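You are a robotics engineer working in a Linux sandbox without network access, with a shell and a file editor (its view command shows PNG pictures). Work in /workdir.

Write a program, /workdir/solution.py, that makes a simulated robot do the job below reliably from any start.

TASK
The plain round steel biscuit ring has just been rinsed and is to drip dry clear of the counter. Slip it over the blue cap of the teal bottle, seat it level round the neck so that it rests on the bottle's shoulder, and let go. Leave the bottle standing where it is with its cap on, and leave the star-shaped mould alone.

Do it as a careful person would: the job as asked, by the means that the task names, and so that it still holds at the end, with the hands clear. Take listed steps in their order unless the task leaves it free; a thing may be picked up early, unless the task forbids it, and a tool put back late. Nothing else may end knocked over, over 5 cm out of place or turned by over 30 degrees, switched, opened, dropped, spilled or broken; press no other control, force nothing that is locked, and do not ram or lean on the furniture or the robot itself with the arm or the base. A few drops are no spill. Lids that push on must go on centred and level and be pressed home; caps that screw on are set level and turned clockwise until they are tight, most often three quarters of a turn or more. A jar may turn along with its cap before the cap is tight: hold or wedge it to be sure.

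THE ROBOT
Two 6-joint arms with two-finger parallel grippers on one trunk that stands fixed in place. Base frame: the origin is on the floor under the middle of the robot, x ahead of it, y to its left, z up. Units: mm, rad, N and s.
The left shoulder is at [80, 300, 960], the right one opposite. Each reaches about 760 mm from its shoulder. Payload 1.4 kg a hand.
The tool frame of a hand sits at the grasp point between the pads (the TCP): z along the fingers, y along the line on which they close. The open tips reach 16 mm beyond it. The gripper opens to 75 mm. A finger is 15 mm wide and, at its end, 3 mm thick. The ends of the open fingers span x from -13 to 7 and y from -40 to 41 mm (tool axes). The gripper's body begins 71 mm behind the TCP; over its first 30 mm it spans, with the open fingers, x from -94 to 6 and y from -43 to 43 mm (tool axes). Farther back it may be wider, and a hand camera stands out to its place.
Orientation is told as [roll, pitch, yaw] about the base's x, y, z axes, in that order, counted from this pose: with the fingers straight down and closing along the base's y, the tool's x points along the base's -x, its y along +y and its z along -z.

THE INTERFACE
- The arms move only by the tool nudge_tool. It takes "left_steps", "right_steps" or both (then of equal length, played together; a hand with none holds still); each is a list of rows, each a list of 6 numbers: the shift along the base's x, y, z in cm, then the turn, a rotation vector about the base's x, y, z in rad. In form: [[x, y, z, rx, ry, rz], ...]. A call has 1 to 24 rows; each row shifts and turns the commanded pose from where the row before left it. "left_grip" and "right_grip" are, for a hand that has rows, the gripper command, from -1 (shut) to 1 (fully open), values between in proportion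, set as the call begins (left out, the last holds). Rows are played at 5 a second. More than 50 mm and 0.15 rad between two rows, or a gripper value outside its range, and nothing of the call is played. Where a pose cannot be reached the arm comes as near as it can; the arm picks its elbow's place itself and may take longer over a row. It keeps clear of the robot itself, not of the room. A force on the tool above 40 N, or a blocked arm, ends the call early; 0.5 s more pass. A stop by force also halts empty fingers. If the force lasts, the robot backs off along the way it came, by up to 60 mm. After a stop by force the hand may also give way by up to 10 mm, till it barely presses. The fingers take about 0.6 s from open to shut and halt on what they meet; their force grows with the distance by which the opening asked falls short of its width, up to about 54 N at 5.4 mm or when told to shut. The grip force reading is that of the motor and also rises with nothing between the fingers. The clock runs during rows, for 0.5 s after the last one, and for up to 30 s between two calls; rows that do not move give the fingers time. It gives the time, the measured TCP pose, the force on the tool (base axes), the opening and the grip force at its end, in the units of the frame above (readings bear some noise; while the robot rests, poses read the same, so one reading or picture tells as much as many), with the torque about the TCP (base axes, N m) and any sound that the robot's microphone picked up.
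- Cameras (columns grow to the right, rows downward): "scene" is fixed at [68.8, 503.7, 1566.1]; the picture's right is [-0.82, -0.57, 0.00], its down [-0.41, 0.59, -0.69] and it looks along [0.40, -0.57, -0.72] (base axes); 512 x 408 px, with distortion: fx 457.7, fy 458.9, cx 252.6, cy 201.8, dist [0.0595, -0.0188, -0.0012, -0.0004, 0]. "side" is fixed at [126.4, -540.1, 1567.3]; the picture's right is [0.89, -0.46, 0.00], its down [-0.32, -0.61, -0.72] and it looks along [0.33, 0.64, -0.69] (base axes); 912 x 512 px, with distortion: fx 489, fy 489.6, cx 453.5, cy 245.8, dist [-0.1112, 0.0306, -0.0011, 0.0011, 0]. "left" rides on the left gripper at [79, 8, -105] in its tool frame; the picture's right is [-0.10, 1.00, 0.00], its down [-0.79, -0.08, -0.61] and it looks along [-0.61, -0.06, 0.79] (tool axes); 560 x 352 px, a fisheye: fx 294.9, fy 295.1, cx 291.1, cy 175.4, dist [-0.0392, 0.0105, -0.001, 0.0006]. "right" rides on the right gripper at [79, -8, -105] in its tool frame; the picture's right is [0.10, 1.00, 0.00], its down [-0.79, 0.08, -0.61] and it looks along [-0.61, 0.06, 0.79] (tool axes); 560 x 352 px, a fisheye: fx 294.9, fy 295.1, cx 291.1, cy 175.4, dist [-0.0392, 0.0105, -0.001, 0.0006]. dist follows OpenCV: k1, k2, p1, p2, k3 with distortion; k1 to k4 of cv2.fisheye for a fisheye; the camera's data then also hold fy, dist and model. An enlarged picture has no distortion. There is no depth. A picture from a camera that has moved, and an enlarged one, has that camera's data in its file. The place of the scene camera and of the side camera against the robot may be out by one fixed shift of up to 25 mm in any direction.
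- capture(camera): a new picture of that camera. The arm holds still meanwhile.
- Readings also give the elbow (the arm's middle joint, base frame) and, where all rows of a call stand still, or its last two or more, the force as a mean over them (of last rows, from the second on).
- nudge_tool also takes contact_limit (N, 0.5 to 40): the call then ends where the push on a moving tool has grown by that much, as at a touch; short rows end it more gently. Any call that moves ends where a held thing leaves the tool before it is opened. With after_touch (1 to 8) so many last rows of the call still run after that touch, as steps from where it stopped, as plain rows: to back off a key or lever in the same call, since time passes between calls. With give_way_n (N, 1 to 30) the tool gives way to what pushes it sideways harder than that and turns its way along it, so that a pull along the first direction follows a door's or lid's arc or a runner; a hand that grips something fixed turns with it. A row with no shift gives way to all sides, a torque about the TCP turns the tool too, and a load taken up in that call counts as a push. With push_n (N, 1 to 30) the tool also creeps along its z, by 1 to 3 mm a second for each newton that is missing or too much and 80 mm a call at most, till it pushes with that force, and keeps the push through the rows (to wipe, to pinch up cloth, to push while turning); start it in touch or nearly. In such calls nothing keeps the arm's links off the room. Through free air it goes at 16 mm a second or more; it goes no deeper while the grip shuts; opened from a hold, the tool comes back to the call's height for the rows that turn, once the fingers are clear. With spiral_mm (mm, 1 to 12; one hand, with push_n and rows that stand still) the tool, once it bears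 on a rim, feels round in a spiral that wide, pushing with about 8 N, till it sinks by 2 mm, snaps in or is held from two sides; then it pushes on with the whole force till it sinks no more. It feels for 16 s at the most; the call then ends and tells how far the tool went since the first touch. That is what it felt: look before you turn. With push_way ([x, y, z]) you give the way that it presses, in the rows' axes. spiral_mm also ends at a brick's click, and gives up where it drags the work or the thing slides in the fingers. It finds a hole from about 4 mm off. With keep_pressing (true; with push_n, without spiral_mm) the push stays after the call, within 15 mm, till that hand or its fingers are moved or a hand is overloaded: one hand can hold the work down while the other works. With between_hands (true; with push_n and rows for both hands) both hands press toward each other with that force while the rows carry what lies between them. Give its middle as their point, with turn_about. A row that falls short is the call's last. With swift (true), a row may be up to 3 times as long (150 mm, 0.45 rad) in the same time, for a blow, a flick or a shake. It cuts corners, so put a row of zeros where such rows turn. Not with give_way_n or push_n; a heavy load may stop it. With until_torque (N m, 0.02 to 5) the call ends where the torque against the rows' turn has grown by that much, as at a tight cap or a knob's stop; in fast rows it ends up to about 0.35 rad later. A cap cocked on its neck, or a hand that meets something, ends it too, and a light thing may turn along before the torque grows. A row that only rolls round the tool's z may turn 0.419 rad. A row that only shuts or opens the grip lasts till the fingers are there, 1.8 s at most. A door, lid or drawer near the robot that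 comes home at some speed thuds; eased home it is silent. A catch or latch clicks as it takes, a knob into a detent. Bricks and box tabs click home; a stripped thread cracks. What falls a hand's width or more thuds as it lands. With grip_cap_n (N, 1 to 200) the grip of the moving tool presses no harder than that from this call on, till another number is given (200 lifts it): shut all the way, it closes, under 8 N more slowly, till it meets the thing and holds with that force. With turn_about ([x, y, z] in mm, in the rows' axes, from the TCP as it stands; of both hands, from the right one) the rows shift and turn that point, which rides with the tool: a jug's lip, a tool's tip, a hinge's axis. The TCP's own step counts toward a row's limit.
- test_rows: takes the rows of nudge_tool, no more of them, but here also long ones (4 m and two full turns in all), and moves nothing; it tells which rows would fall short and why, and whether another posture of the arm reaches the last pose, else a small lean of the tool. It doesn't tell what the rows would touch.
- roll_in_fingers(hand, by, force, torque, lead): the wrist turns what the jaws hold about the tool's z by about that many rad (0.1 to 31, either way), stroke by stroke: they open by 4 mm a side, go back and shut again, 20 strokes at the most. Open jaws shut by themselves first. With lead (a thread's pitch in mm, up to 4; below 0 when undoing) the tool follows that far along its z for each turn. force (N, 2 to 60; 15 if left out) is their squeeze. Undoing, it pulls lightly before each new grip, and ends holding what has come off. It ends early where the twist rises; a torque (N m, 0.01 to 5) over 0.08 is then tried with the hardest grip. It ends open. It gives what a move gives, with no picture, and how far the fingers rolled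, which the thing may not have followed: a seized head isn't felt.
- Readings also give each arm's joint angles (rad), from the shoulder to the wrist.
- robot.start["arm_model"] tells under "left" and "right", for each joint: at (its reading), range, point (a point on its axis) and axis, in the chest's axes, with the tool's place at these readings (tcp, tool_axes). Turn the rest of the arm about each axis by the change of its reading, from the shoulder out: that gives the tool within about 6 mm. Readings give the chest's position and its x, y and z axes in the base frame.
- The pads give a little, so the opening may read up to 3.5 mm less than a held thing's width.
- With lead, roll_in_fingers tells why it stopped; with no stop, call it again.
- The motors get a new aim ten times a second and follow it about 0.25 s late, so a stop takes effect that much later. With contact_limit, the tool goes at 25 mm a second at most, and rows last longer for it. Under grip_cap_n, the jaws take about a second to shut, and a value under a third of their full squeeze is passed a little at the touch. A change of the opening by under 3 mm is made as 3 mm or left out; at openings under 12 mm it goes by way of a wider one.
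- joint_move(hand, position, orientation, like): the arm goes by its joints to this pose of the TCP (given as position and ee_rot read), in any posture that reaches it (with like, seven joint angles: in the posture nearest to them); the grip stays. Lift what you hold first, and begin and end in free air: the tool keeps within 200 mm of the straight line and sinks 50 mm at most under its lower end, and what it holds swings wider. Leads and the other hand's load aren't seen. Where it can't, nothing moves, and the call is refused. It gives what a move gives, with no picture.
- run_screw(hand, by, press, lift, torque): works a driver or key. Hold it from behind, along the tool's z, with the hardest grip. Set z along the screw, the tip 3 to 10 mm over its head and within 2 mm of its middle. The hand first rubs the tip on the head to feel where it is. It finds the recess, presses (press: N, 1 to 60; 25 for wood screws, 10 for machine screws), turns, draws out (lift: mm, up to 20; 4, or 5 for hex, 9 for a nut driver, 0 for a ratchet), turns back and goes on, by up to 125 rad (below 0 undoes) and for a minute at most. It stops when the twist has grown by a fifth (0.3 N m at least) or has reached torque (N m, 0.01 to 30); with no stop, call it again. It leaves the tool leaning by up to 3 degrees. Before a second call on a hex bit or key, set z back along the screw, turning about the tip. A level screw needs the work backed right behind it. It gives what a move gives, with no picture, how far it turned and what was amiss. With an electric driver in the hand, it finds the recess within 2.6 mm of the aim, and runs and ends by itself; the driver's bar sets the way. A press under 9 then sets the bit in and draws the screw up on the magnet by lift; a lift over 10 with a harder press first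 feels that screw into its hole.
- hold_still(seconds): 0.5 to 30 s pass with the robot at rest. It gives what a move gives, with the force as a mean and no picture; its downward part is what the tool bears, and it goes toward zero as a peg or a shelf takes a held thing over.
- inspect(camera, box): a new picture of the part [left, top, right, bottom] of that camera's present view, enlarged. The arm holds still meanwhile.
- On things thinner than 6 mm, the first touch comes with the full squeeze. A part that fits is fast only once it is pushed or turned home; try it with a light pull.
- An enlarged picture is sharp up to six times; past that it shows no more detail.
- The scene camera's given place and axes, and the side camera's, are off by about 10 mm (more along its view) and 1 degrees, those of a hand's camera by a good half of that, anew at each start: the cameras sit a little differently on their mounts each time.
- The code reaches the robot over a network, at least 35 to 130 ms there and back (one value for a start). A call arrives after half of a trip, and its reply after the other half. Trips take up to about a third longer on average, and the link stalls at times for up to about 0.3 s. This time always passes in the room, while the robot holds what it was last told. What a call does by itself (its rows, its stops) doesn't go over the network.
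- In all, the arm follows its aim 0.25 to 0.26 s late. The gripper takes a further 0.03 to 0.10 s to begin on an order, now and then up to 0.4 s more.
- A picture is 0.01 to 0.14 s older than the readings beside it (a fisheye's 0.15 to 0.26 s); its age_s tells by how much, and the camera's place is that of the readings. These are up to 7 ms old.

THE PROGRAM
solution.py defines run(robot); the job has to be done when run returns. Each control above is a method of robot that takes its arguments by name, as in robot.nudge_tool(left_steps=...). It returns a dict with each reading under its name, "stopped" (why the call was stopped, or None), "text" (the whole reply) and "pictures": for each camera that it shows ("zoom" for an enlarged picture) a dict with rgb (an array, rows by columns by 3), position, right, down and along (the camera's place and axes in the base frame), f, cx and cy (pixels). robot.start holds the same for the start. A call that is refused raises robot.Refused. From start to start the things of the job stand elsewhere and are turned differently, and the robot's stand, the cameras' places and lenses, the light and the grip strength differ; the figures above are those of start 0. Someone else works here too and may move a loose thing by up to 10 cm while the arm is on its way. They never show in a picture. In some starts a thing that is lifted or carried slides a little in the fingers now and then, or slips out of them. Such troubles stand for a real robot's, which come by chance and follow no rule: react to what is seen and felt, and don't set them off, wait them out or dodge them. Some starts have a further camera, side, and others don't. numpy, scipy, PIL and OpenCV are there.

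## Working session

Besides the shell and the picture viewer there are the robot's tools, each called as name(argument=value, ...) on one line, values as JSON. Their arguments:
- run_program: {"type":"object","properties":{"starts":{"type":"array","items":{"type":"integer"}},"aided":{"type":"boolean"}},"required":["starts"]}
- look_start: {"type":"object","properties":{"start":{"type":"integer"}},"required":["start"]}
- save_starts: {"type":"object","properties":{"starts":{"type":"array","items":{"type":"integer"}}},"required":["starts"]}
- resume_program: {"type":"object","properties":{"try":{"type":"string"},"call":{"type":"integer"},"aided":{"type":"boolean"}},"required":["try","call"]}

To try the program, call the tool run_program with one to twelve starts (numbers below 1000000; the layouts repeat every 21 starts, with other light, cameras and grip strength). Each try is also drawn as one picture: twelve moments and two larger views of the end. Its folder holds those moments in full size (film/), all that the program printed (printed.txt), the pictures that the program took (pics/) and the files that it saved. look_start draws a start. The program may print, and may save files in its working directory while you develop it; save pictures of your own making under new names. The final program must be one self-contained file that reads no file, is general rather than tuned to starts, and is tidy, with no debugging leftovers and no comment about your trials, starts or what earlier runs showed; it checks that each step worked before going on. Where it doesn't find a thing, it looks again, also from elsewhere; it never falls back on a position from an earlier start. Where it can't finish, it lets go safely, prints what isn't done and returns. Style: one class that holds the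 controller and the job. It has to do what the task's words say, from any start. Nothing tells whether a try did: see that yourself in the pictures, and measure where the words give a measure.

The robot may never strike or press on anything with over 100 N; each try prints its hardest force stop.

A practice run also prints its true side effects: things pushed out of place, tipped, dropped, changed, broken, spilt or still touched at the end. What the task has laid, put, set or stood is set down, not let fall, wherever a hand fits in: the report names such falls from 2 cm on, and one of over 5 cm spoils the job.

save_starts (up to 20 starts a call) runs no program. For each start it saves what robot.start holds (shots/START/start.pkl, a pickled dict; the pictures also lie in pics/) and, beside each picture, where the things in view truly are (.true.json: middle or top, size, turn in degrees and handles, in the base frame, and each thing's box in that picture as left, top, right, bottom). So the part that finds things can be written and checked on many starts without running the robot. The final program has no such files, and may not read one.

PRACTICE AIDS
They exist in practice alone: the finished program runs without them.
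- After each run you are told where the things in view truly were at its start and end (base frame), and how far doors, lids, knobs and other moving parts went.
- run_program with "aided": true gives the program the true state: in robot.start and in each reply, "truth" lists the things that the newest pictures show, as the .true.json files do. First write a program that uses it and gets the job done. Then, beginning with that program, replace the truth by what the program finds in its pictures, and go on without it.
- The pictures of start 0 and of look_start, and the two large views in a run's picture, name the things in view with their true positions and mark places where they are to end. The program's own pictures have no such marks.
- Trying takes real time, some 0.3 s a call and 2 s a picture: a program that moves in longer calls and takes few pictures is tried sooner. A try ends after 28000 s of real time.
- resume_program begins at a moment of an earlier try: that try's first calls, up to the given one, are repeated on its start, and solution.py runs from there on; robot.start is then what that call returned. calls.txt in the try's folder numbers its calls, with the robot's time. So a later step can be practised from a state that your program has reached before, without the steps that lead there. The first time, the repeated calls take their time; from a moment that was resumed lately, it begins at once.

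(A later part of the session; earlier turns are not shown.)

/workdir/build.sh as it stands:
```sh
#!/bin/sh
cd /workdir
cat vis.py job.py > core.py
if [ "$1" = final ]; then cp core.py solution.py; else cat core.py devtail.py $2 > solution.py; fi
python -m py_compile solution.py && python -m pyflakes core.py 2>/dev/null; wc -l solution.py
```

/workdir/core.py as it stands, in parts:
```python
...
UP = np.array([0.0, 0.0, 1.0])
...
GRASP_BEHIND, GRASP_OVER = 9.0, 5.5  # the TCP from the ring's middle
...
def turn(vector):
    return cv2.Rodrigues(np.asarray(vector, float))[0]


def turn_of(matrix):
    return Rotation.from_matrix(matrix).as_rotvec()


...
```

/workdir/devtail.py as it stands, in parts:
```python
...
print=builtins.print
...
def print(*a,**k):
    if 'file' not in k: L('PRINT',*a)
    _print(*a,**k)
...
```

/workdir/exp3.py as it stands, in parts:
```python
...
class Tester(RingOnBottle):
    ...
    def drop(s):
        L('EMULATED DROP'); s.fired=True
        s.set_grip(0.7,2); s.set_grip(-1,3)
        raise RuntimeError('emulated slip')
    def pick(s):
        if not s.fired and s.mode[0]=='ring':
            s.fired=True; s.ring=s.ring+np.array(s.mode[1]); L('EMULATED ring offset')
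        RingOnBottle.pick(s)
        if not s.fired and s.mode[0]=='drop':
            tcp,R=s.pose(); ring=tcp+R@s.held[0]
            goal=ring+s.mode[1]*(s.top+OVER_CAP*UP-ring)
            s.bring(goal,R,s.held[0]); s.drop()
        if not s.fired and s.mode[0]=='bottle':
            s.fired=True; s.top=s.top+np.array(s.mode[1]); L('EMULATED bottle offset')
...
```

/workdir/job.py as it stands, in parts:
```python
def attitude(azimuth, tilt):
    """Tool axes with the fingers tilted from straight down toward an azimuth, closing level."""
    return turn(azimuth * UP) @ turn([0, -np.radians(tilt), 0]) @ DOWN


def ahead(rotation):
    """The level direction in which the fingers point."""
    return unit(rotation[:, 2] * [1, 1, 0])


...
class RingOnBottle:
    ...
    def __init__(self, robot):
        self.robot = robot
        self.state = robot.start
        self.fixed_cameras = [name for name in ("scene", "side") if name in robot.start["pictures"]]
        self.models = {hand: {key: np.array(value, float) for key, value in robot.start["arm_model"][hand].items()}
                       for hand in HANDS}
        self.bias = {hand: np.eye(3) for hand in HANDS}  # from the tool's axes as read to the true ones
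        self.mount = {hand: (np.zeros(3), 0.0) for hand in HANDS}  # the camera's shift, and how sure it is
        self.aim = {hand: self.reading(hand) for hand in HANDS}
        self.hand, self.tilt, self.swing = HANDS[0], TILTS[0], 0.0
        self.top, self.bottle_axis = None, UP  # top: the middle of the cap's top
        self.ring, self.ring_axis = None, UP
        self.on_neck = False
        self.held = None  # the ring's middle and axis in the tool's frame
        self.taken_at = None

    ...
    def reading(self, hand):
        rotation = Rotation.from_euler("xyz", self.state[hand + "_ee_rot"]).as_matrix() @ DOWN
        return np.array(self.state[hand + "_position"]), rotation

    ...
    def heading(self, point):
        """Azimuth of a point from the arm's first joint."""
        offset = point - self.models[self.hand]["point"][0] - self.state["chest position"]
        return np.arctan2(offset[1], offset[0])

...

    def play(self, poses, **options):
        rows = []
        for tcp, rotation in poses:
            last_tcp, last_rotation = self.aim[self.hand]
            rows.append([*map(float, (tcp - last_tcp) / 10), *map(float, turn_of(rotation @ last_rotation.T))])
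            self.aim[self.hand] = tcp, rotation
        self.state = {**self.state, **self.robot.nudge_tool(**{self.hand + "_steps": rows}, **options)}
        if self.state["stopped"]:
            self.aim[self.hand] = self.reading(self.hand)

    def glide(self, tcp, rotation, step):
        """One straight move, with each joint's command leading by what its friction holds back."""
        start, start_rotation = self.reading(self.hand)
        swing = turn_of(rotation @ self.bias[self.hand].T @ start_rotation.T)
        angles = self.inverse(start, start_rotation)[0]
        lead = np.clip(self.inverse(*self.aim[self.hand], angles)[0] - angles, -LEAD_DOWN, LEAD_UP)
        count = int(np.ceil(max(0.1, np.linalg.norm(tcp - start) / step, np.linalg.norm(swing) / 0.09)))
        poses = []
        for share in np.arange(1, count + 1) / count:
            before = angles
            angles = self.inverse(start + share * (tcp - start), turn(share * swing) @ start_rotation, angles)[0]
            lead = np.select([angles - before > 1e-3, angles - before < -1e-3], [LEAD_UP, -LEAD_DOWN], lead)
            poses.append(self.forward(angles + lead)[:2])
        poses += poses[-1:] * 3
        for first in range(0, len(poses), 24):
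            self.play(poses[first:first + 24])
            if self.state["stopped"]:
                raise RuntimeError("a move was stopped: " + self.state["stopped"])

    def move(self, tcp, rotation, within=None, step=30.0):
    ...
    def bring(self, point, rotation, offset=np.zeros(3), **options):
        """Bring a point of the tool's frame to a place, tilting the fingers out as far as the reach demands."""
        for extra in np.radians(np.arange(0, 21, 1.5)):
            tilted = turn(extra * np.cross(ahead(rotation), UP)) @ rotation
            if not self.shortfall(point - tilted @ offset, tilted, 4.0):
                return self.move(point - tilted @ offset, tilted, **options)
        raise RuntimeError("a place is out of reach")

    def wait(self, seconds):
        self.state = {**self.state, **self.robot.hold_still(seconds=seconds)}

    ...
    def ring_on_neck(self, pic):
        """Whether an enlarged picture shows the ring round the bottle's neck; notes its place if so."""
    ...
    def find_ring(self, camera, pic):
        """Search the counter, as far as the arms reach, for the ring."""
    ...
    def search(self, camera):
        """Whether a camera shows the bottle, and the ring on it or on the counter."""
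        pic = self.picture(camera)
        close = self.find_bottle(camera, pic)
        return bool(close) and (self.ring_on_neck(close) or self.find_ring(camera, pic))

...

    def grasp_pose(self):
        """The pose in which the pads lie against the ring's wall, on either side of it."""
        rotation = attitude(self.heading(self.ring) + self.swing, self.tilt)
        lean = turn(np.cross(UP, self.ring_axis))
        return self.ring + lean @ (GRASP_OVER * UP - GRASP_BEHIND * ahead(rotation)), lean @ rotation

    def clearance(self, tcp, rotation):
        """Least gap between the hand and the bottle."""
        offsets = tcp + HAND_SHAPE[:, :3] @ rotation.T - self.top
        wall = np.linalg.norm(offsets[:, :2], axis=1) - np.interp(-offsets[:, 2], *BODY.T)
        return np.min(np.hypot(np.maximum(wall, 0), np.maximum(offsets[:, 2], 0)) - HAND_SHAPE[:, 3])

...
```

```bash
cd /workdir && grep -n -B14 -A12 '\] check' runs/018_start32/log.txt | cut -c1-200 | head -70
```

```text
314-[68] stand_back t=88.9
315-[69]  to [ 377.5   91.3 1120. ] tilt 35.0 err [-0.2  0.8 -1. ] [-0.1 -0.   0.2] F [-1.5, 1.9, -3.3] w 75.0
316-[70]  pic#46 left zoom camoff [  78.7    8.  -105.6] true ring [801.   5. 925.] cap [ 580.  270. 1019.]
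317-    fit None [ 377.3   92.3 1119.4] ax [-39.4  25.7] q 0.75
318-[71]  pic#47 left  camoff [  78.7    8.  -105.6] true ring [801.   5. 925.] cap [ 580.  270. 1019.]
319-[72]  pic#48 left zoom camoff [  78.7    8.  -105.6] true ring [801.   5. 925.] cap [ 580.  270. 1019.]
320-    fit cap [ 589.5  263.8 1019.3] err [ 9.5 -6.2  0.3] ax [-0.6  0.1] true 0 q 0.58
321-    fit cap [ 586.6  263.2 1020.9] err [ 6.6 -6.8  1.9] ax [-0.5  0.2] true 0 q 0.80
322-    fit ring [587.8 264.6 994.7] err [-213.2  259.6   69.7] ax [2.2 1.5] true 90 q 0.53
323-      -> q 0.53
324-    fit ring [ 589.5  262.6 1004. ] err [-211.5  257.6   79. ] ax [19.8 12.9] true 90 q 0.64
325-      -> q 0.19
326-    bias [-1.2 -0.3  0.9] mount [-1.3 -5.3 -4.2]
327-plan left 38 0 True
328:[72] check t=91.7
329-[73]  to [ 543.8  266.4 1078.1] tilt 38.0 err [-2.9  0.6 -0.6] [-0.   0.3 -0. ] F [-4.9, -0.1, -3.0] w 75.0
330-[74] face_bottle t=101.8
331-[75]  to [ 543.8  266.4 1078.1] tilt 38.0 err [-2.7 -0.9 -0.5] [-0.   0.3 -0.1] F [-5.6, 0.8, -4.7] w 75.0
332-[76]  pic#49 left zoom camoff [  78.8    7.7 -105.6] true ring [801.   5. 925.] cap [ 580.  270. 1019.]
333-    fit None [ 540.6  265.7 1077.6] ax [-45.3   3.1] q 0.87
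334-    fit cap [ 588.   269.6 1019.6] err [ 8.  -0.4  0.6] ax [ 0.5 -0.3] true 0 q 0.42
335-    fit cap [ 585.8  270.  1021.1] err [5.8 0.  2.1] ax [ 0.6 -0.2] true 0 q 0.89
336-    fit ring [587.3 261.3 995.4] err [-213.7  256.3   70.4] ax [ 7.4 -2.2] true 90 q 0.35
337-      -> q 0.10
338-    fit ring [ 589.4  269.6 1005.2] err [-211.6  264.6   80.2] ax [31.1  5.1] true 90 q 0.58
339-      -> q 0.17
340-PRINT Setback: the ring isn't on the bottle
--
1920-[353] stand_back t=402.1
1921-[354]  to [ 379.2   93.9 1120. ] tilt 35.0 err [ 0.4  1.7 -0.2] [-0.1  0.4  0.1] F [-3.3, 1.8, -4.1] w 75.0
1922-[355]  pic#281 left zoom camoff [  79.     7.4 -105.3] true ring [801.   5. 925.] cap [ 580.  270. 1019.]
1923-    fit None [ 379.9   95.  1119.7] ax [-39.8  25.5] q 0.80
1924-[356]  pic#282 left  camoff [  79.     7.4 -105.3] true ring [801.   5. 925.] cap [ 580.  270. 1019.]
1925-[357]  pic#283 left zoom camoff [  79.     7.4 -105.3] true ring [801.   5. 925.] cap [ 580.  270. 1019.]
1926-    fit cap [ 591.2  262.8 1019. ] err [11.2 -7.2 -0. ] ax [-0.6  0.4] true 0 q 0.63
1927-    fit cap [ 587.9  262.2 1020.7] err [ 7.9 -7.8  1.7] ax [-0.5  0.4] true 0 q 0.79
1928-    fit ring [588.4 262.5 995.2] err [-212.6  257.5   70.2] ax [2.7 0.1] true 90 q 0.50
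1929-      -> q 0.50
1930-    fit ring [590.5 255.4 999.1] err [-210.5  250.4   74.1] ax [29.  -7.2] true 90 q 0.57
1931-      -> q 0.17
1932-    bias [-1.3 -0.5  1. ] mount [-0.8 -5.1 -4.7]
1933-plan left 38 0 True
1934:[357] check t=404.9
1935-[358]  to [ 545.1  265.8 1078.6] tilt 38.0 err [-1.2 -0.4 -1.2] [ 0.3  0.1 -0.1] F [-3.9, -0.1, -2.6] w 75.0
1936-[359] face_bottle t=415.0
1937-[360]  to [ 545.1  265.8 1078.6] tilt 38.0 err [-0.5 -0.4 -1.1] [0.1 0.1 0. ] F [-4.4, -0.2, -3.6] w 75.0
1938-[361]  pic#284 left zoom camoff [  78.7    7.6 -105.6] true ring [801.   5. 925.] cap [ 580.  270. 1019.]
1939-    fit None [ 544.8  265.2 1077.6] ax [-45.2   3.2] q 0.87
1940-    fit cap [ 589.1  271.4 1019.6] err [9.1 1.4 0.6] ax [ 0.3 -0.4] true 0 q 0.42
1941-    fit cap [ 586.7  271.8 1021.1] err [6.7 1.8 2.1] ax [ 0.4 -0.3] true 0 q 0.90
1942-    fit ring [586.5 264.9 994.4] err [-214.5  259.9   69.4] ax [ 7.4 -2.3] true 90 q 0.36
1943-      -> q 0.34
1944-    fit ring [ 589.9  270.2 1005.3] err [-211.1  265.2   80.3] ax [34.4  4.2] true 90 q 0.58
1945-      -> q 0.17
1946-PRINT Setback: the ring isn't on the bottle
```

View /workdir/runs/018_start21/film.png

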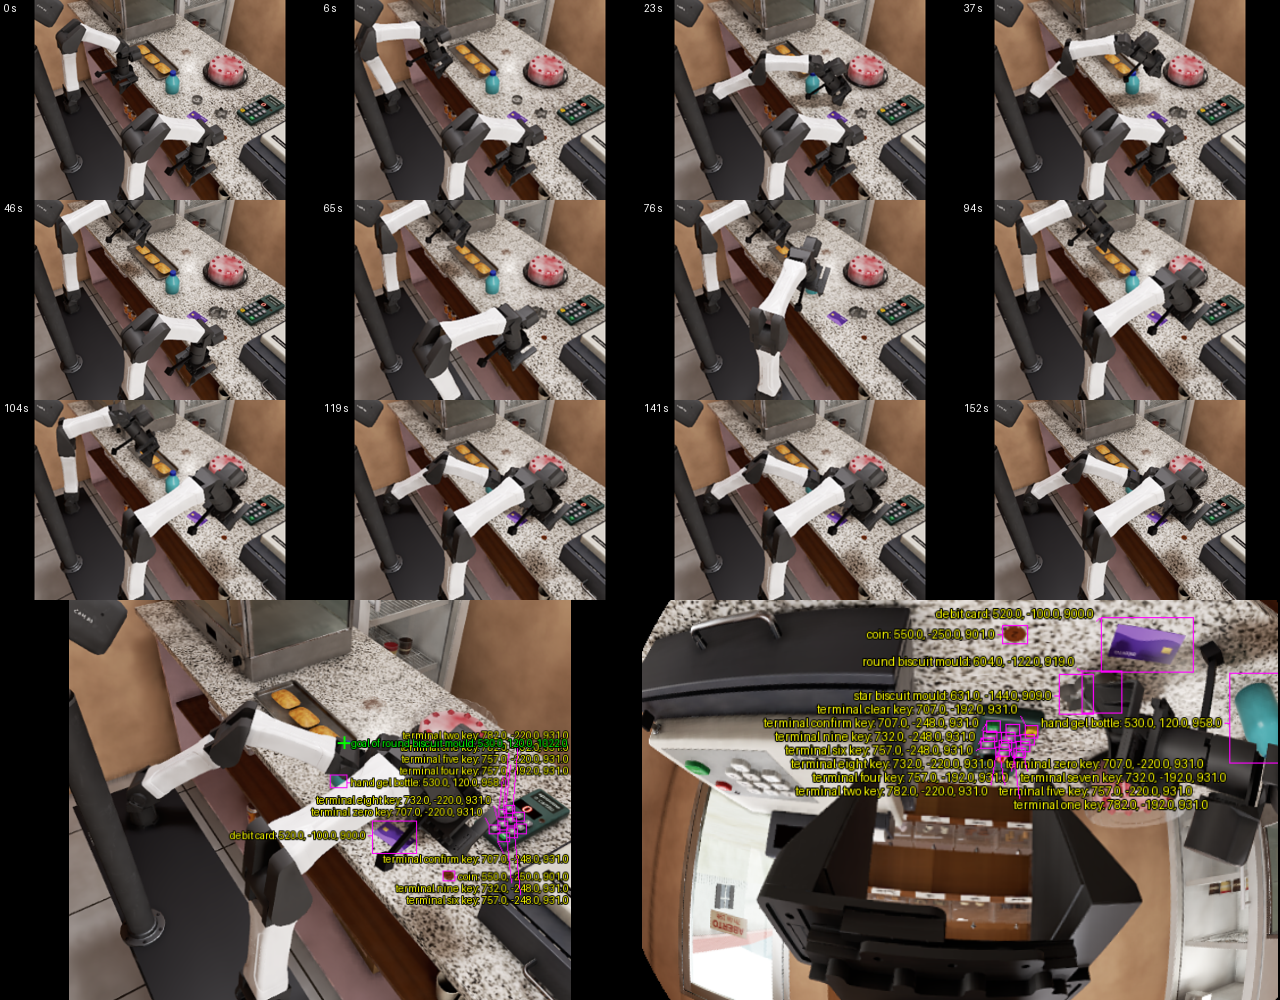

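```bash
cd /workdir && grep -l STOP runs/*/log.txt; for f in $(grep -l STOP runs/*/log.txt); do echo == $f; grep -A14 -B3 STOP $f | grep -v 'fit\|-> q' | cut -c1-200 | head -30; done; grep -il 'stopped\|slip' runs/*/printed.txt | head -20; ls runs | head -30
```

```text
runs/003_start4/printed.txt
runs/006_start0/printed.txt
runs/007_start1/printed.txt
runs/007_start5/printed.txt
runs/007_start8/printed.txt
runs/018_start21/printed.txt
runs/018_start22/printed.txt
runs/018_start23/printed.txt
runs/018_start24/printed.txt
runs/018_start25/printed.txt
runs/018_start32/printed.txt
003_start4
004_start4
005_start3
006_start0
006_start5
006_start8
007_start1
007_start5
007_start8
008_start0
009_start1
009_start8
010_start0
010_start8
011_start1
011_start2
011_start3
011_start4
011_start5
011_start6
011_start7
011_start9
012_start4
013_start4
014_start10
014_start11
014_start12
014_start13
014_start14
014_start15
```

```bash
cd /workdir && for d in 003_start4 006_start0 007_start1 007_start5 007_start8; do echo == $d; grep -i -B3 -A8 'stopped\|slip' runs/$d/printed.txt | cut -c1-260 | head -24; done
```

```text
== 003_start4
<class 'list'> [{'name': 'round biscuit mould', 'centre': [590.0, -10.0, 909.0], 'size': [52.0, 49.0, 18.0], 'yaw': -90.0, 'tilt': 0, 'foot_top_z': [900.0, 918.0]}, {'name': 'hand gel bottle', 'centre': [530.0, 120.0, 958.0], 'size': [71.0, 71.0, 116.0], 'yaw'
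scene [292, 307, 362, 377] {'position': array([1070.9, -316. , 1462.5]), 'right': array([0.373 , 0.9279, 0.    ]), 'down': array([ 0.4688, -0.1884, -0.863 ]), 'along': array([-0.8007,  0.3219, -0.5052]), 'f': 3232.4, 'cx': -181.9, 'cy': -617.6, 'age_s': 0.061,
5.91 times; it has an f, cx and cy of its own ['stopped', 'text', '5.91 times; it has an f, cx and cy of its own', 'truth', 'pictures']
scene [337, 214, 437, 314] {'position': array([1070.9, -316. , 1462.5]), 'right': array([0.373 , 0.9279, 0.    ]), 'down': array([ 0.4688, -0.1884, -0.863 ]), 'along': array([-0.8007,  0.3219, -0.5052]), 'f': 2254.0, 'cx': -294.8, 'cy': -50.1, 'age_s': 0.054, 
4.12 times; it has an f, cx and cy of its own ['stopped', 'text', '4.12 times; it has an f, cx and cy of its own', 'truth', 'pictures']
scene [309, 93, 489, 273] {'position': array([1070.9, -316. , 1462.5]), 'right': array([0.373 , 0.9279, 0.    ]), 'down': array([ 0.4688, -0.1884, -0.863 ]), 'along': array([-0.8007,  0.3219, -0.5052]), 'f': 1251.8, 'cx': -76.2, 'cy': 247.2, 'age_s': 0.047, 'r
2.29 times; it has an f, cx and cy of its own ['stopped', 'text', '2.29 times; it has an f, cx and cy of its own', 'truth', 'pictures']
scene [0, 159, 172, 339] {'position': array([1070.9, -316. , 1462.5]), 'right': array([0.373 , 0.9279, 0.    ]), 'down': array([ 0.4688, -0.1884, -0.863 ]), 'along': array([-0.8007,  0.3219, -0.5052]), 'f': 1253.4, 'cx': 593.0, 'cy': 97.4, 'age_s': 0.107, 'rgb
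2.29 times; it has an f, cx and cy of its own ['stopped', 'text', '2.29 times; it has an f, cx and cy of its own', 'truth', 'pictures']
side [346, 180, 416, 250] {'position': array([-113.5,  644.6, 1842.3]), 'right': array([-0.7858, -0.6185,  0.    ]), 'down': array([-0.454 ,  0.5767, -0.6792]), 'along': array([ 0.4201, -0.5337, -0.734 ]), 'f': 4734.9, 'cx': 988.7, 'cy': 482.8, 'age_s': 0.084,
7.33 times; it has an f, cx and cy of its own ['stopped', 'text', '7.33 times; it has an f, cx and cy of its own', 'truth', 'pictures']
side [305, 196, 405, 296] {'position': array([-113.5,  644.6, 1842.3]), 'right': array([-0.7858, -0.6185,  0.    ]), 'down': array([-0.454 ,  0.5767, -0.6792]), 'along': array([ 0.4201, -0.5337, -0.734 ]), 'f': 3303.0, 'cx': 962.2, 'cy': 255.7, 'age_s': 0.087,
5.11 times; it has an f, cx and cy of its own ['stopped', 'text', '5.11 times; it has an f, cx and cy of its own', 'truth', 'pictures']
side [290, 290, 470, 470] {'position': array([-113.5,  644.6, 1842.3]), 'right': array([-0.7858, -0.6185,  0.    ]), 'down': array([-0.454 ,  0.5767, -0.6792]), 'along': array([ 0.4201, -0.5337, -0.734 ]), 'f': 1796.5, 'cx': 665.2, 'cy': -122.8, 'age_s': 0.09,
2.78 times; it has an f, cx and cy of its own ['stopped', 'text', '2.78 times; it has an f, cx and cy of its own', 'truth', 'pictures']
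side [486, 91, 666, 271] {'position': array([-113.5,  644.6, 1842.3]), 'right': array([-0.7858, -0.6185,  0.    ]), 'down': array([-0.454 ,  0.5767, -0.6792]), 'along': array([ 0.4201, -0.5337, -0.734 ]), 'f': 1818.6, 'cx': 106.4, 'cy': 441.8, 'age_s': 0.083, 
2.81 times; it has an f, cx and cy of its own ['stopped', 'text', '2.81 times; it has an f, cx and cy of its own', 'truth', 'pictures']
{'stopped': None, 'text': 'left hand would fall short: row 2 (row 2: joint 4 at its end (1 is at the shoulder); short by 387.0 mm and 0.0 rad; no clear posture reaches the last pose from here)', 'left hand would fall short': 'row 2 (row 2: joint 4 at its end (
{'stopped': None, 'text': 'every row is in reach', 'every row is in reach': '', 'truth': [{'name': 'round biscuit mould', 'centre': [590.0, -10.0, 909.0], 'size': [52.0, 49.0, 18.0], 'yaw': -90.0, 'tilt': 0, 'foot_top_z': [900.0, 918.0]}, {'name': 'hand gel bo
== 006_start0
hover 10.6 tcp [572.1  -0.4 958.4] ring [590.0, -10.0, 909.0] 0 cap [ 530.  120. 1011.] 0 w 75.1
down 13.7 tcp [585.3  -7.5 918.8] ring [590.0, -10.0, 909.0] 0 cap [ 530.  120. 1011.] 0 w 75.1
grip 17.2 tcp [585.3  -8.1 918.2] ring [589.0, -12.0, 909.0] 0 cap [ 530.  120. 1011.] 0 w 51.0
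STOP stopped in row 5 (left hand): the held thing left the tool; the commanded pose is now the measured one
lift 20.4 tcp [ 555.2    9.9 1045.4] ring [534.0, 3.0, 910.0] 1 cap [ 530.  120. 1011.] 0 w 38.9
before 22.7 tcp [ 504.4  146.  1176.4] ring [534.0, 3.0, 909.0] 0 cap [ 530.  120. 1011.] 0 w 0.0
above 30.1 tcp [ 528.5  136.8 1158.6] ring [534.0, 3.0, 909.0] 0 cap [ 530.  120. 1011.] 0 w 0.0
around 47.1 tcp [ 513.   249.  1213.6] ring [534.0, 3.0, 909.0] 0 cap [ 530.  120. 1011.] 0 w 0.0
low 77.1 tcp [ 504.4  349.  1207.1] ring [534.0, 3.0, 909.0] 0 cap [ 530.  120. 1011.] 0 w 0.0
seat 82.1 tcp [ 505.  349. 1205.] ring [534.0, 3.0, 909.0] 0 cap [ 530.  120. 1011.] 0 w 0.0
open 84.0 tcp [ 504.7  349.  1206. ] ring [534.0, 3.0, 909.0] 0 cap [ 530.  120. 1011.] 0 w 74.8
after 86.0 tcp [ 494.2  353.9 1235.8] ring [534.0, 3.0, 909.0] 0 cap [ 530.  120. 1011.] 0 w 74.8
== 007_start1
)
         ~~~~~^^
  File "solution.py", line 636, in run
    self.slip_over()
    ~~~~~~~~~~~~~~^^
  File "solution.py", line 674, in g
    r=f(s,*a,**k)
  File "solution.py", line 615, in slip_over
    raise RuntimeError("the bottle isn't where it was")
RuntimeError: the bottle isn't where it was

== 007_start5
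)
         ~~~~~^^
  File "solution.py", line 636, in run
    self.slip_over()
    ~~~~~~~~~~~~~~^^
  File "solution.py", line 674, in g
    r=f(s,*a,**k)
  File "solution.py", line 615, in slip_over
    raise RuntimeError("the bottle isn't where it was")
RuntimeError: the bottle isn't where it was

== 007_start8
)
         ~~~~~^^
  File "solution.py", line 636, in run
    self.slip_over()
    ~~~~~~~~~~~~~~^^
  File "solution.py", line 674, in g
    r=f(s,*a,**k)
  File "solution.py", line 615, in slip_over
    raise RuntimeError("the bottle isn't where it was")
RuntimeError: the bottle isn't where it was
```

```bash
cd /workdir && python - <<'EOF'
s=open('job.py').read()
old=s[s.index("    def play(self, poses, **options):"):s.index("    def glide(self")]
new='''    def play(self, poses, **options):
        """Send the commanded pose through these poses, in rows that are short enough."""
        rows, last = [], self.aim[self.hand]
        for pose in poses:
            row = np.r_[(pose[0] - last[0]) / 10, turn_of(pose[1] @ last[1].T)]
            parts = 1 + int(max(np.linalg.norm(row[:3]) / 4.8, np.linalg.norm(row[3:]) / 0.14))
            rows, last = rows + [(row / parts).tolist()] * parts, pose
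        for first in range(0, len(rows), 24):
            self.state.update(self.robot.nudge_tool(**{self.hand + "_steps": rows[first:first + 24]}, **options))
            if self.state["stopped"]:
                self.aim[self.hand] = self.reading(self.hand)
                raise RuntimeError(self.state["stopped"])
        self.aim[self.hand] = last

'''
s=s.replace(old,new)
s=s.replace('''        poses += poses[-1:] * 3
        for first in range(0, len(poses), 24):
            self.play(poses[first:first + 24])
            if self.state["stopped"]:
                raise RuntimeError("a move was stopped: " + self.state["stopped"])
''','''        self.play(poses + poses[-1:] * 3)
''')
s=s.replace("self.state = robot.start\n","self.state = dict(robot.start)\n")
s=s.replace("self.state = {**self.state, **self.robot.hold_still(seconds=seconds)}","self.state.update(self.robot.hold_still(seconds=seconds))")
s=s.replace('''        """Whether a camera shows the bottle, and the ring on it or on the counter."""''','''        """Whether a camera shows the bottle, and the ring on the counter or on it."""''')
s=s.replace("(self.ring_on_neck(close) or self.find_ring(camera, pic))","(self.find_ring(camera, pic) or self.ring_on_neck(close))")
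old=s[s.index("    def grasp_pose(self):"):s.index("    def clearance(self")]
new='''    def grasp_pose(self):
        """The pose in which the pads lie against the ring's wall, on either side of it. Near the counter the hand
        has no room to follow more than a slight lean of the ring."""
        rotation = attitude(self.heading(self.ring) + self.swing, self.tilt)
        slant = np.cross(UP, self.ring_axis)
        lean = turn(slant if self.on_neck else slant / max(1, np.linalg.norm(slant) / 0.05))
        return self.ring + lean @ (GRASP_OVER * UP - GRASP_BEHIND * ahead(rotation)), lean @ rotation

'''
s=s.replace(old,new)
open('job.py','w').write(s)
EOF
python - <<'EOF'
import re,glob,numpy as np
# time spent per phase and stats of the on-neck fit from afar
for d in ['runs/018_start24','runs/018_start25']:
    L=open('/workdir/'+d+'/log.txt').read().split('\n')
    i=[k for k,l in enumerate(L) if 'EMULATED' in l][0]
    print('\n'.join(l[:170] for l in L[i:i+75] if 'true ring' not in l or 'pic#' in l))
EOF
```

```text
EMULATED DROP
PRINT Setback: emulated slip
[28] withdraw t=41.5
[29] release t=43.0
[30] stand_back t=44.8
[31]  to [ 574.9   -2.8 1080.1] tilt 54.1 err [ 1.6  0.3 -2.5] [ 0.1  0.3 -0.1] F [3.6, 2.3, 1.4] w 74.9
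[32]  to [ 440.  -299.9 1120.1] tilt 35.0 err [0.  0.6 1.8] [-0.3 -0.2 -0.1] F [0.8, 0.6, -2.6] w 74.9
[32] survey t=49.8
[33]  pic#12 scene  true ring [ 620. -100.  909.] cap [ 580.   20. 1019.]
[34]  pic#13 side  true ring [ 620. -100.  909.] cap [ 580.   20. 1019.]
[35]  pic#14 side zoom true ring [ 620. -100.  909.] cap [ 580.   20. 1019.]
    fit cap [598.   31.1 987.5] err [ 18.   11.1 -31.5] ax [ 0.4 -0.7] true 0 q 0.59
    fit cap [594.9  37.  994.4] err [ 14.9  17.  -24.6] ax [ 0.2 -0.7] true 0 q 0.71
    fit ring [591.4  28.5 970.9] err [-28.6 128.5  61.9] ax [ 2.9 -2.1] true 180 q 0.29
      -> q 0.27
    fit ring [590.4  30.2 975. ] err [-29.6 130.2  66. ] ax [ 11.7 -22.6] true 180 q 0.37
      -> q 0.11
[36]  pic#15 side zoom true ring [ 620. -100.  909.] cap [ 580.   20. 1019.]
    fit ring [630.3 -71.8 895.8] err [ 10.3  28.2 -13.2] ax [ 0.4 -1.1] true 180 q 0.51
      -> q 0.51
    fit ring [630.4 -71.8 895.8] err [ 10.4  28.2 -13.2] ax [ 0.4 -1.1] true 180 q 0.51
      -> q 0.51
plan right 47 0 True
[36] search_from_hand t=49.8
[36] stand_back t=49.8
[37]  to [ 398.4 -126.9 1120.1] tilt 35.0 err [-1.5  1.  -0.3] [-0.   0.5  0.5] F [-1.0, -1.0, -1.5] w 74.9
[38]  pic#16 right zoom camoff [  79.4   -8.2 -104.3] true ring [ 620. -100.  909.] cap [ 580.   20. 1019.]
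[39]  pic#17 right  camoff [  79.4   -8.2 -104.3] true ring [ 620. -100.  909.] cap [ 580.   20. 1019.]
[40]  pic#18 right zoom camoff [  79.4   -8.2 -104.3] true ring [ 620. -100.  909.] cap [ 580.   20. 1019.]
    fit cap [ 582.5   31.4 1021.7] err [ 2.5 11.4  2.7] ax [ 0.1 -0.5] true 0 q 0.67
    fit cap [ 580.8   30.3 1022.6] err [ 0.8 10.3  3.6] ax [ 0.2 -0.6] true 0 q 0.84
    fit ring [577.1  37.5 998. ] err [-42.9 137.5  89. ] ax [ 2.6 -4.4] true 180 q 0.39
      -> q 0.12
    fit ring [ 588.1   23.9 1004.5] err [-31.9 123.9  95.5] ax [20.4  6.5] true 180 q 0.44
      -> q 0.13
[41]  pic#19 right zoom camoff [  79.4   -8.2 -104.3] true ring [ 620. -100.  909.] cap [ 580.   20. 1019.]
    fit ring [621.8 -88.  914. ] err [ 1.8 12.   5. ] ax [ 0.9 -0.5] true 180 q 0.80
      -> q 0.80
    fit ring [621.7 -88.  914. ] err [ 1.7 12.   5. ] ax [ 0.9 -0.5] true 180 q 0.80
      -> q 0.80
    bias [-1.2  0.1  1. ] mount [ 2.  -8.6 -4.6]
plan right 47 0 True
[41] pick t=56.3
[42]  to [ 567.2 -110.8 1019.8] tilt 38.0 err [-1.2 -1.   0.8] [-0.1  0.2  0. ] F [-6.0, -2.0, -2.6] w 74.9
[43]  pic#20 right zoom camoff [  79.5   -8.1 -104.4] true ring [ 620. -100.  909.] cap [ 580.   20. 1019.]
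    fit ring [624.8 -98.9 913.5] err [4.8 1.1 4.5] ax [0.6 0.4] true 180 q 0.77
      -> q 0.77
    fit ring [624.8 -98.9 913.5] err [4.8 1.1 4.5] ax [0.6 0.4] true 180 q 0.76
      -> q 0.76
    bias [-1.4 -0.6  1.1] mount [ 2.  -8.6 -4.6]
[44]  to [ 603.4 -106.2  959.7] tilt 47.0 err [-0.1  0.1  1.5] [ 0.2 -0.  -0.1] F [1.2, 1.0, 2.0] w 74.9
[45]  pic#21 right zoom camoff [  79.7   -8.4 -104.4] true ring [ 620. -100.  909.] cap [ 580.   20. 1019.]
    fit ring [625.7 -99.3 913. ] err [5.7 0.7 4. ] ax [-0.6  0. ] true 180 q 0.77
      -> q 0.77
    fit ring [625.7 -99.3 913. ] err [5.7 0.7 4. ] ax [-0.6  0. ] true 180 q 0.77
      -> q 0.77
    bias [-1.5 -0.1  1.3] mount [ 2.  -8.6 -4.6]
[45] grasp t=64.9
[46]  to [ 616.7 -102.3  918.2] tilt 47.0 err [-1.  -0.3  3.7] [ 0.3  0.  -0. ] F [-0.3, 0.8, 2.2] w 74.9
[47]  to [ 616.7 -102.3  918.2] tilt 47.0 err [-1.1  1.   2. ] [ 0.3 -0.1  0.1] F [1.1, 0.4, 1.6] w 74.9
[48]  to [ 616.7 -102.3  918.2] tilt 47.0 err [-0.4 -0.4  1.9] [ 0.2 -0.1  0.2] F [1.6, 1.6, 0.2] w 74.9
[49]  pic#22 right zoom camoff [  79.8   -8.2 -104.3] true ring [ 620. -100.  909.] cap [ 580.   20. 1019.]
    fit ring [625.2 -99.4 912.4] err [5.2 0.6 3.4] ax [-0.2  0.1] true 180 q 0.86
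      -> q 0.86
[51]  pic#23 right zoom camoff [  79.7   -8.1 -104.2] true ring [ 621. -102.  909.] cap [ 580.   20. 1019.]
    fit ring [ 626.  -100.6  912.1] err [5.  1.4 3.1] ax [0.  0.2] true 180 q 0.73
      -> q 0.73
    held [10.3 -0.3 -7.3] [0.  0.1]
[52]  to [ 616.  -103.8 1061.1] tilt 48.4 err [-0.1 -0.8  0.3] [0.  0.1 0.1] F [-4.6, -2.3, -2.9] w 50.4
[52] slip_over t=76.2
[52] face_bottle t=76.2
[53]  to [ 572.3   23.7 1060.6] tilt 51.5 err [-2.   0.7  1.5] [-0.   0.4  0. ] F [-3.8, -4.2, -2.7] w 50.4
[54]  pic#24 right zoom camoff [  79.5   -8.3 -104.6] true ring [ 575.   28. 1051.] cap [ 580.   20. 1019.]
    fit ring [ 579.6   29.8 1056.1] err [4.6 1.8 5.1] ax [-3.6 -2.3] true 176 q 0.87
      -> q 0.87
EMULATED DROP
PRINT Setback: emulated slip
[25] withdraw t=38.2
[26] release t=39.8
[27] stand_back t=41.7
[28]  to [ 519.5  125.7 1079.9] tilt 40.0 err [0.5 0.7 1.5] [-0.  -0.4  0.1] F [-3.9, 1.5, -1.4] w 74.5
[29]  to [ 440.1  299.9 1119.9] tilt 35.0 err [0.3 1.5 1. ] [ 0.2 -0.1  0.1] F [1.8, -0.8, 0.7] w 74.5
[29] survey t=45.9
[30]  pic#13 scene  true ring [532. 119. 992.] cap [ 530.  120. 1019.]
[31]  pic#14 scene zoom true ring [532. 119. 992.] cap [ 530.  120. 1019.]
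    fit cap [510.4 140.6 980.4] err [-19.6  20.6 -38.6] ax [0.9 0.7] true 0 q 0.81
    fit cap [510.2 134.8 987.4] err [-19.8  14.8 -31.6] ax [0.9 0.5] true 0 q 0.86
    fit ring [511.4 132.5 959.6] err [-20.6  13.5 -32.4] ax [ 4.  -1.8] true 6 q 0.76
      -> q 0.76
    fit ring [511.1 130.4 962.6] err [-20.9  11.4 -29.4] ax [ 5.3 -2.3] true 6 q 0.78
      -> q 0.78
plan left 38 0 True
[31] search_from_hand t=45.9
[31] stand_back t=45.9
[32]  to [ 416.3  167.6 1119.9] tilt 35.0 err [-1.4 -1.9  1.3] [-0.3 -0.  -0.1] F [-2.8, 1.7, -2.6] w 74.5
[33]  pic#15 left zoom camoff [ 74.4   6.9 -99.1] true ring [532. 119. 992.] cap [ 530.  120. 1019.]
    fit None [ 414.8  165.4 1120.9] ax [-44.2  16. ] q 0.86
[34]  pic#16 left  camoff [ 74.4   6.9 -99.1] true ring [532. 119. 992.] cap [ 530.  120. 1019.]
[35]  pic#17 left zoom camoff [ 74.4   6.9 -99.1] true ring [532. 119. 992.] cap [ 530.  120. 1019.]
    fit cap [ 536.9  115.1 1020. ] err [ 6.9 -4.9  1. ] ax [-0.2  0.3] true 0 q 0.56
    fit cap [ 535.7  115.5 1020.8] err [ 5.7 -4.5  1.8] ax [-0.1  0.2] true 0 q 0.74
    fit ring [535.8 115.3 993.7] err [ 3.8 -3.7  1.7] ax [ 4.9 -3.2] true 6 q 0.76
      -> q 0.76
    fit ring [534.9 115.7 994.3] err [ 2.9 -3.3  2.3] ax [ 5.1 -3.4] true 6 q 0.77
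      -> q 0.77
    bias [-1.9 -0.4  1.3] mount [-7.   0.8 16.2]
plan left 38 0 True
[35] check t=49.7
[36]  to [ 496.5  130.9 1079. ] tilt 38.0 err [-2.1 -0.1 -0. ] [-0.1  0.2 -0. ] F [-4.9, 1.3, -4.1] w 74.5
[37] face_bottle t=59.3
[38]  to [ 496.5  130.9 1079. ] tilt 38.0 err [-0.1  0.9  1. ] [-0.2 -0.3  0.2] F [-2.8, 1.4, -0.2] w 74.5
[39]  pic#18 left zoom camoff [ 74.    7.3 -99. ] true ring [532. 119. 992.] cap [ 530.  120. 1019.]
    fit None [ 496.6  131.7 1079.7] ax [-42.2  15.8] q 0.83
    fit cap [ 536.6  118.2 1020.2] err [ 6.6 -1.8  1.2] ax [-0.4  0.2] true 0 q 0.45
    fit cap [ 537.1  117.9 1019.8] err [ 7.1 -2.1  0.8] ax [-0.5 -0.1] true 0 q 0.75
    fit ring [537.1 117.7 993.1] err [ 5.1 -1.3  1.1] ax [ 4.1 -2.8] true 6 q 0.79
      -> q 0.79
    fit ring [536.3 118.  993.6] err [ 4.3 -1.   1.6] ax [ 4.6 -3.2] true 6 q 0.79
      -> q 0.79
    LIE [ 0.4 26.6  5.4] rel [  0.   -0.2 -26.6] ax [ 5.3 -0.9] true [  2.2  -0.2 -27. ] 6
[39] retake t=60.7
[40]  to [ 514.9  125.6 1034.4] tilt 33.2 err [-2.   1.3 -0.1] [ 0.2  0.3 -0.1] F [-5.0, 2.6, -3.1] w 74.5
[41]  pic#19 left zoom camoff [ 73.9   7.3 -99.1] true ring [532. 119. 992.] cap [ 530.  120. 1019.]
    fit None [ 513.3  126.3 1034.1] ax [-45.   17.4] q 0.87
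    fit ring [535.1 117.2 992.8] err [ 3.1 -1.8  0.8] ax [ 4.4 -3.2] true 6 q 0.73
      -> q 0.73
[41] grasp t=63.6
[42]  to [527.2 120.1 999.1] tilt 32.8 err [-1.4  0.8  2.7] [-0.3 -0.2  0. ] F [0.1, 0.1, 0.8] w 74.5
[43]  to [527.2 120.1 999.1] tilt 32.8 err [-1.5  0.7  2.7] [-0.3 -0.2  0. ] F [-3.0, 1.6, -1.1] w 74.5
[44]  to [527.2 120.1 999.1] tilt 32.8 err [-1.8  0.7  2.6] [-0.3 -0.1 -0. ] F [-5.4, 2.1, -1.9] w 74.5
[45]  to [527.2 120.1 999.1] tilt 32.8 err [-1.7  0.7  2.6] [-0.3 -0.1 -0. ] F [-5.1, 1.9, -1.9] w 74.5
[46]  pic#20 left zoom camoff [ 74.2   7.4 -99.2] true ring [532. 119. 992.] cap [ 530.  120. 1019.]
    fit None [ 525.3  121.1 1002. ] ax [-44.9  17.7] q 0.83
    fit ring [534.4 117.8 992.8] err [ 2.4 -1.2  0.8] ax [ 4.5 -3.3] true 6 q 0.78
      -> q 0.78
[48]  pic#21 left zoom camoff [ 74.2   7.3 -99. ] true ring [532. 119. 992.] cap [ 530.  120. 1019.]
    fit ring [534.6 117.5 992.9] err [ 2.6 -1.5  0.9] ax [ 4.3 -3.3] true 5 q 0.65
      -> q 0.65
    fit ring [534.5 117.7 993. ] err [ 2.5 -1.3  1. ] ax [ 4.  -3.4] true 5 q 0.62
      -> q 0.62
    fit ring [534.5 117.6 993. ] err [ 2.5 -1.4  1. ] ax [ 4.1 -3.4] true 5 q 0.63
      -> q 0.63
    held [ 9.3  0.3 -7.1] [-0.1  0. ]
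[48] seat t=73.2
    bias [-1.7  0.1  1.2] mount [-7.4  0.3 16.7]
[49]  to [ 528.5  121.  1007.3] tilt 37.9 err [-1.9  0.7 -2.5] [0.6 0.7 0.1] F [2.4, -1.1, 0.3] w 48.9
[50]  to [ 528.5  121.  1007.3] tilt 37.9 err [-1.9  0.7 -2.4] [0.6 0.7 0.1] F [3.4, -1.7, 1.2] w 48.9
[51]  to [ 528.5  121.  1007.3] tilt 37.9 err [-1.9  0.8 -2.4] [0.6 0.7 0.1] F [2.6, -1.4, 0.0] w 48.9
[52]  to [ 528.5  121.  1007.3] tilt 37.9 err [-1.8  0.8 -2.3] [0.6 0.7 0.1] F [2.8, -0.9, 0.0] w 48.9
[53]  pic#22 left zoom camoff [ 74.2   7.3 -99. ] true ring [532. 118. 996.] cap [ 530.  120. 1019.]
```

```bash
cd /workdir && python - <<'EOF'
s=open('exp3.py').read()
s=s.replace("            s.bring(goal,R,s.held[0]); s.drop()","            s.bring(goal-(s.mode[2] if len(s.mode)>2 else 0)*UP,R,s.held[0]); s.drop()")
import re
s=re.sub(r"MODES=.*\n","MODES=[('drop',0.0),('drop',0.0),('drop',0.0,40),('drop',0.0),('drop',0.0,80),('drop',0.0),('drop',0.2),('drop',0.0,100),('drop',0.3),('overcap',),('drop',1.0),('drop',0.0,60)]\n",s)
open('exp3.py','w').write(s)
EOF
./build.sh dev exp3.py
```

```text
922 solution.py
```

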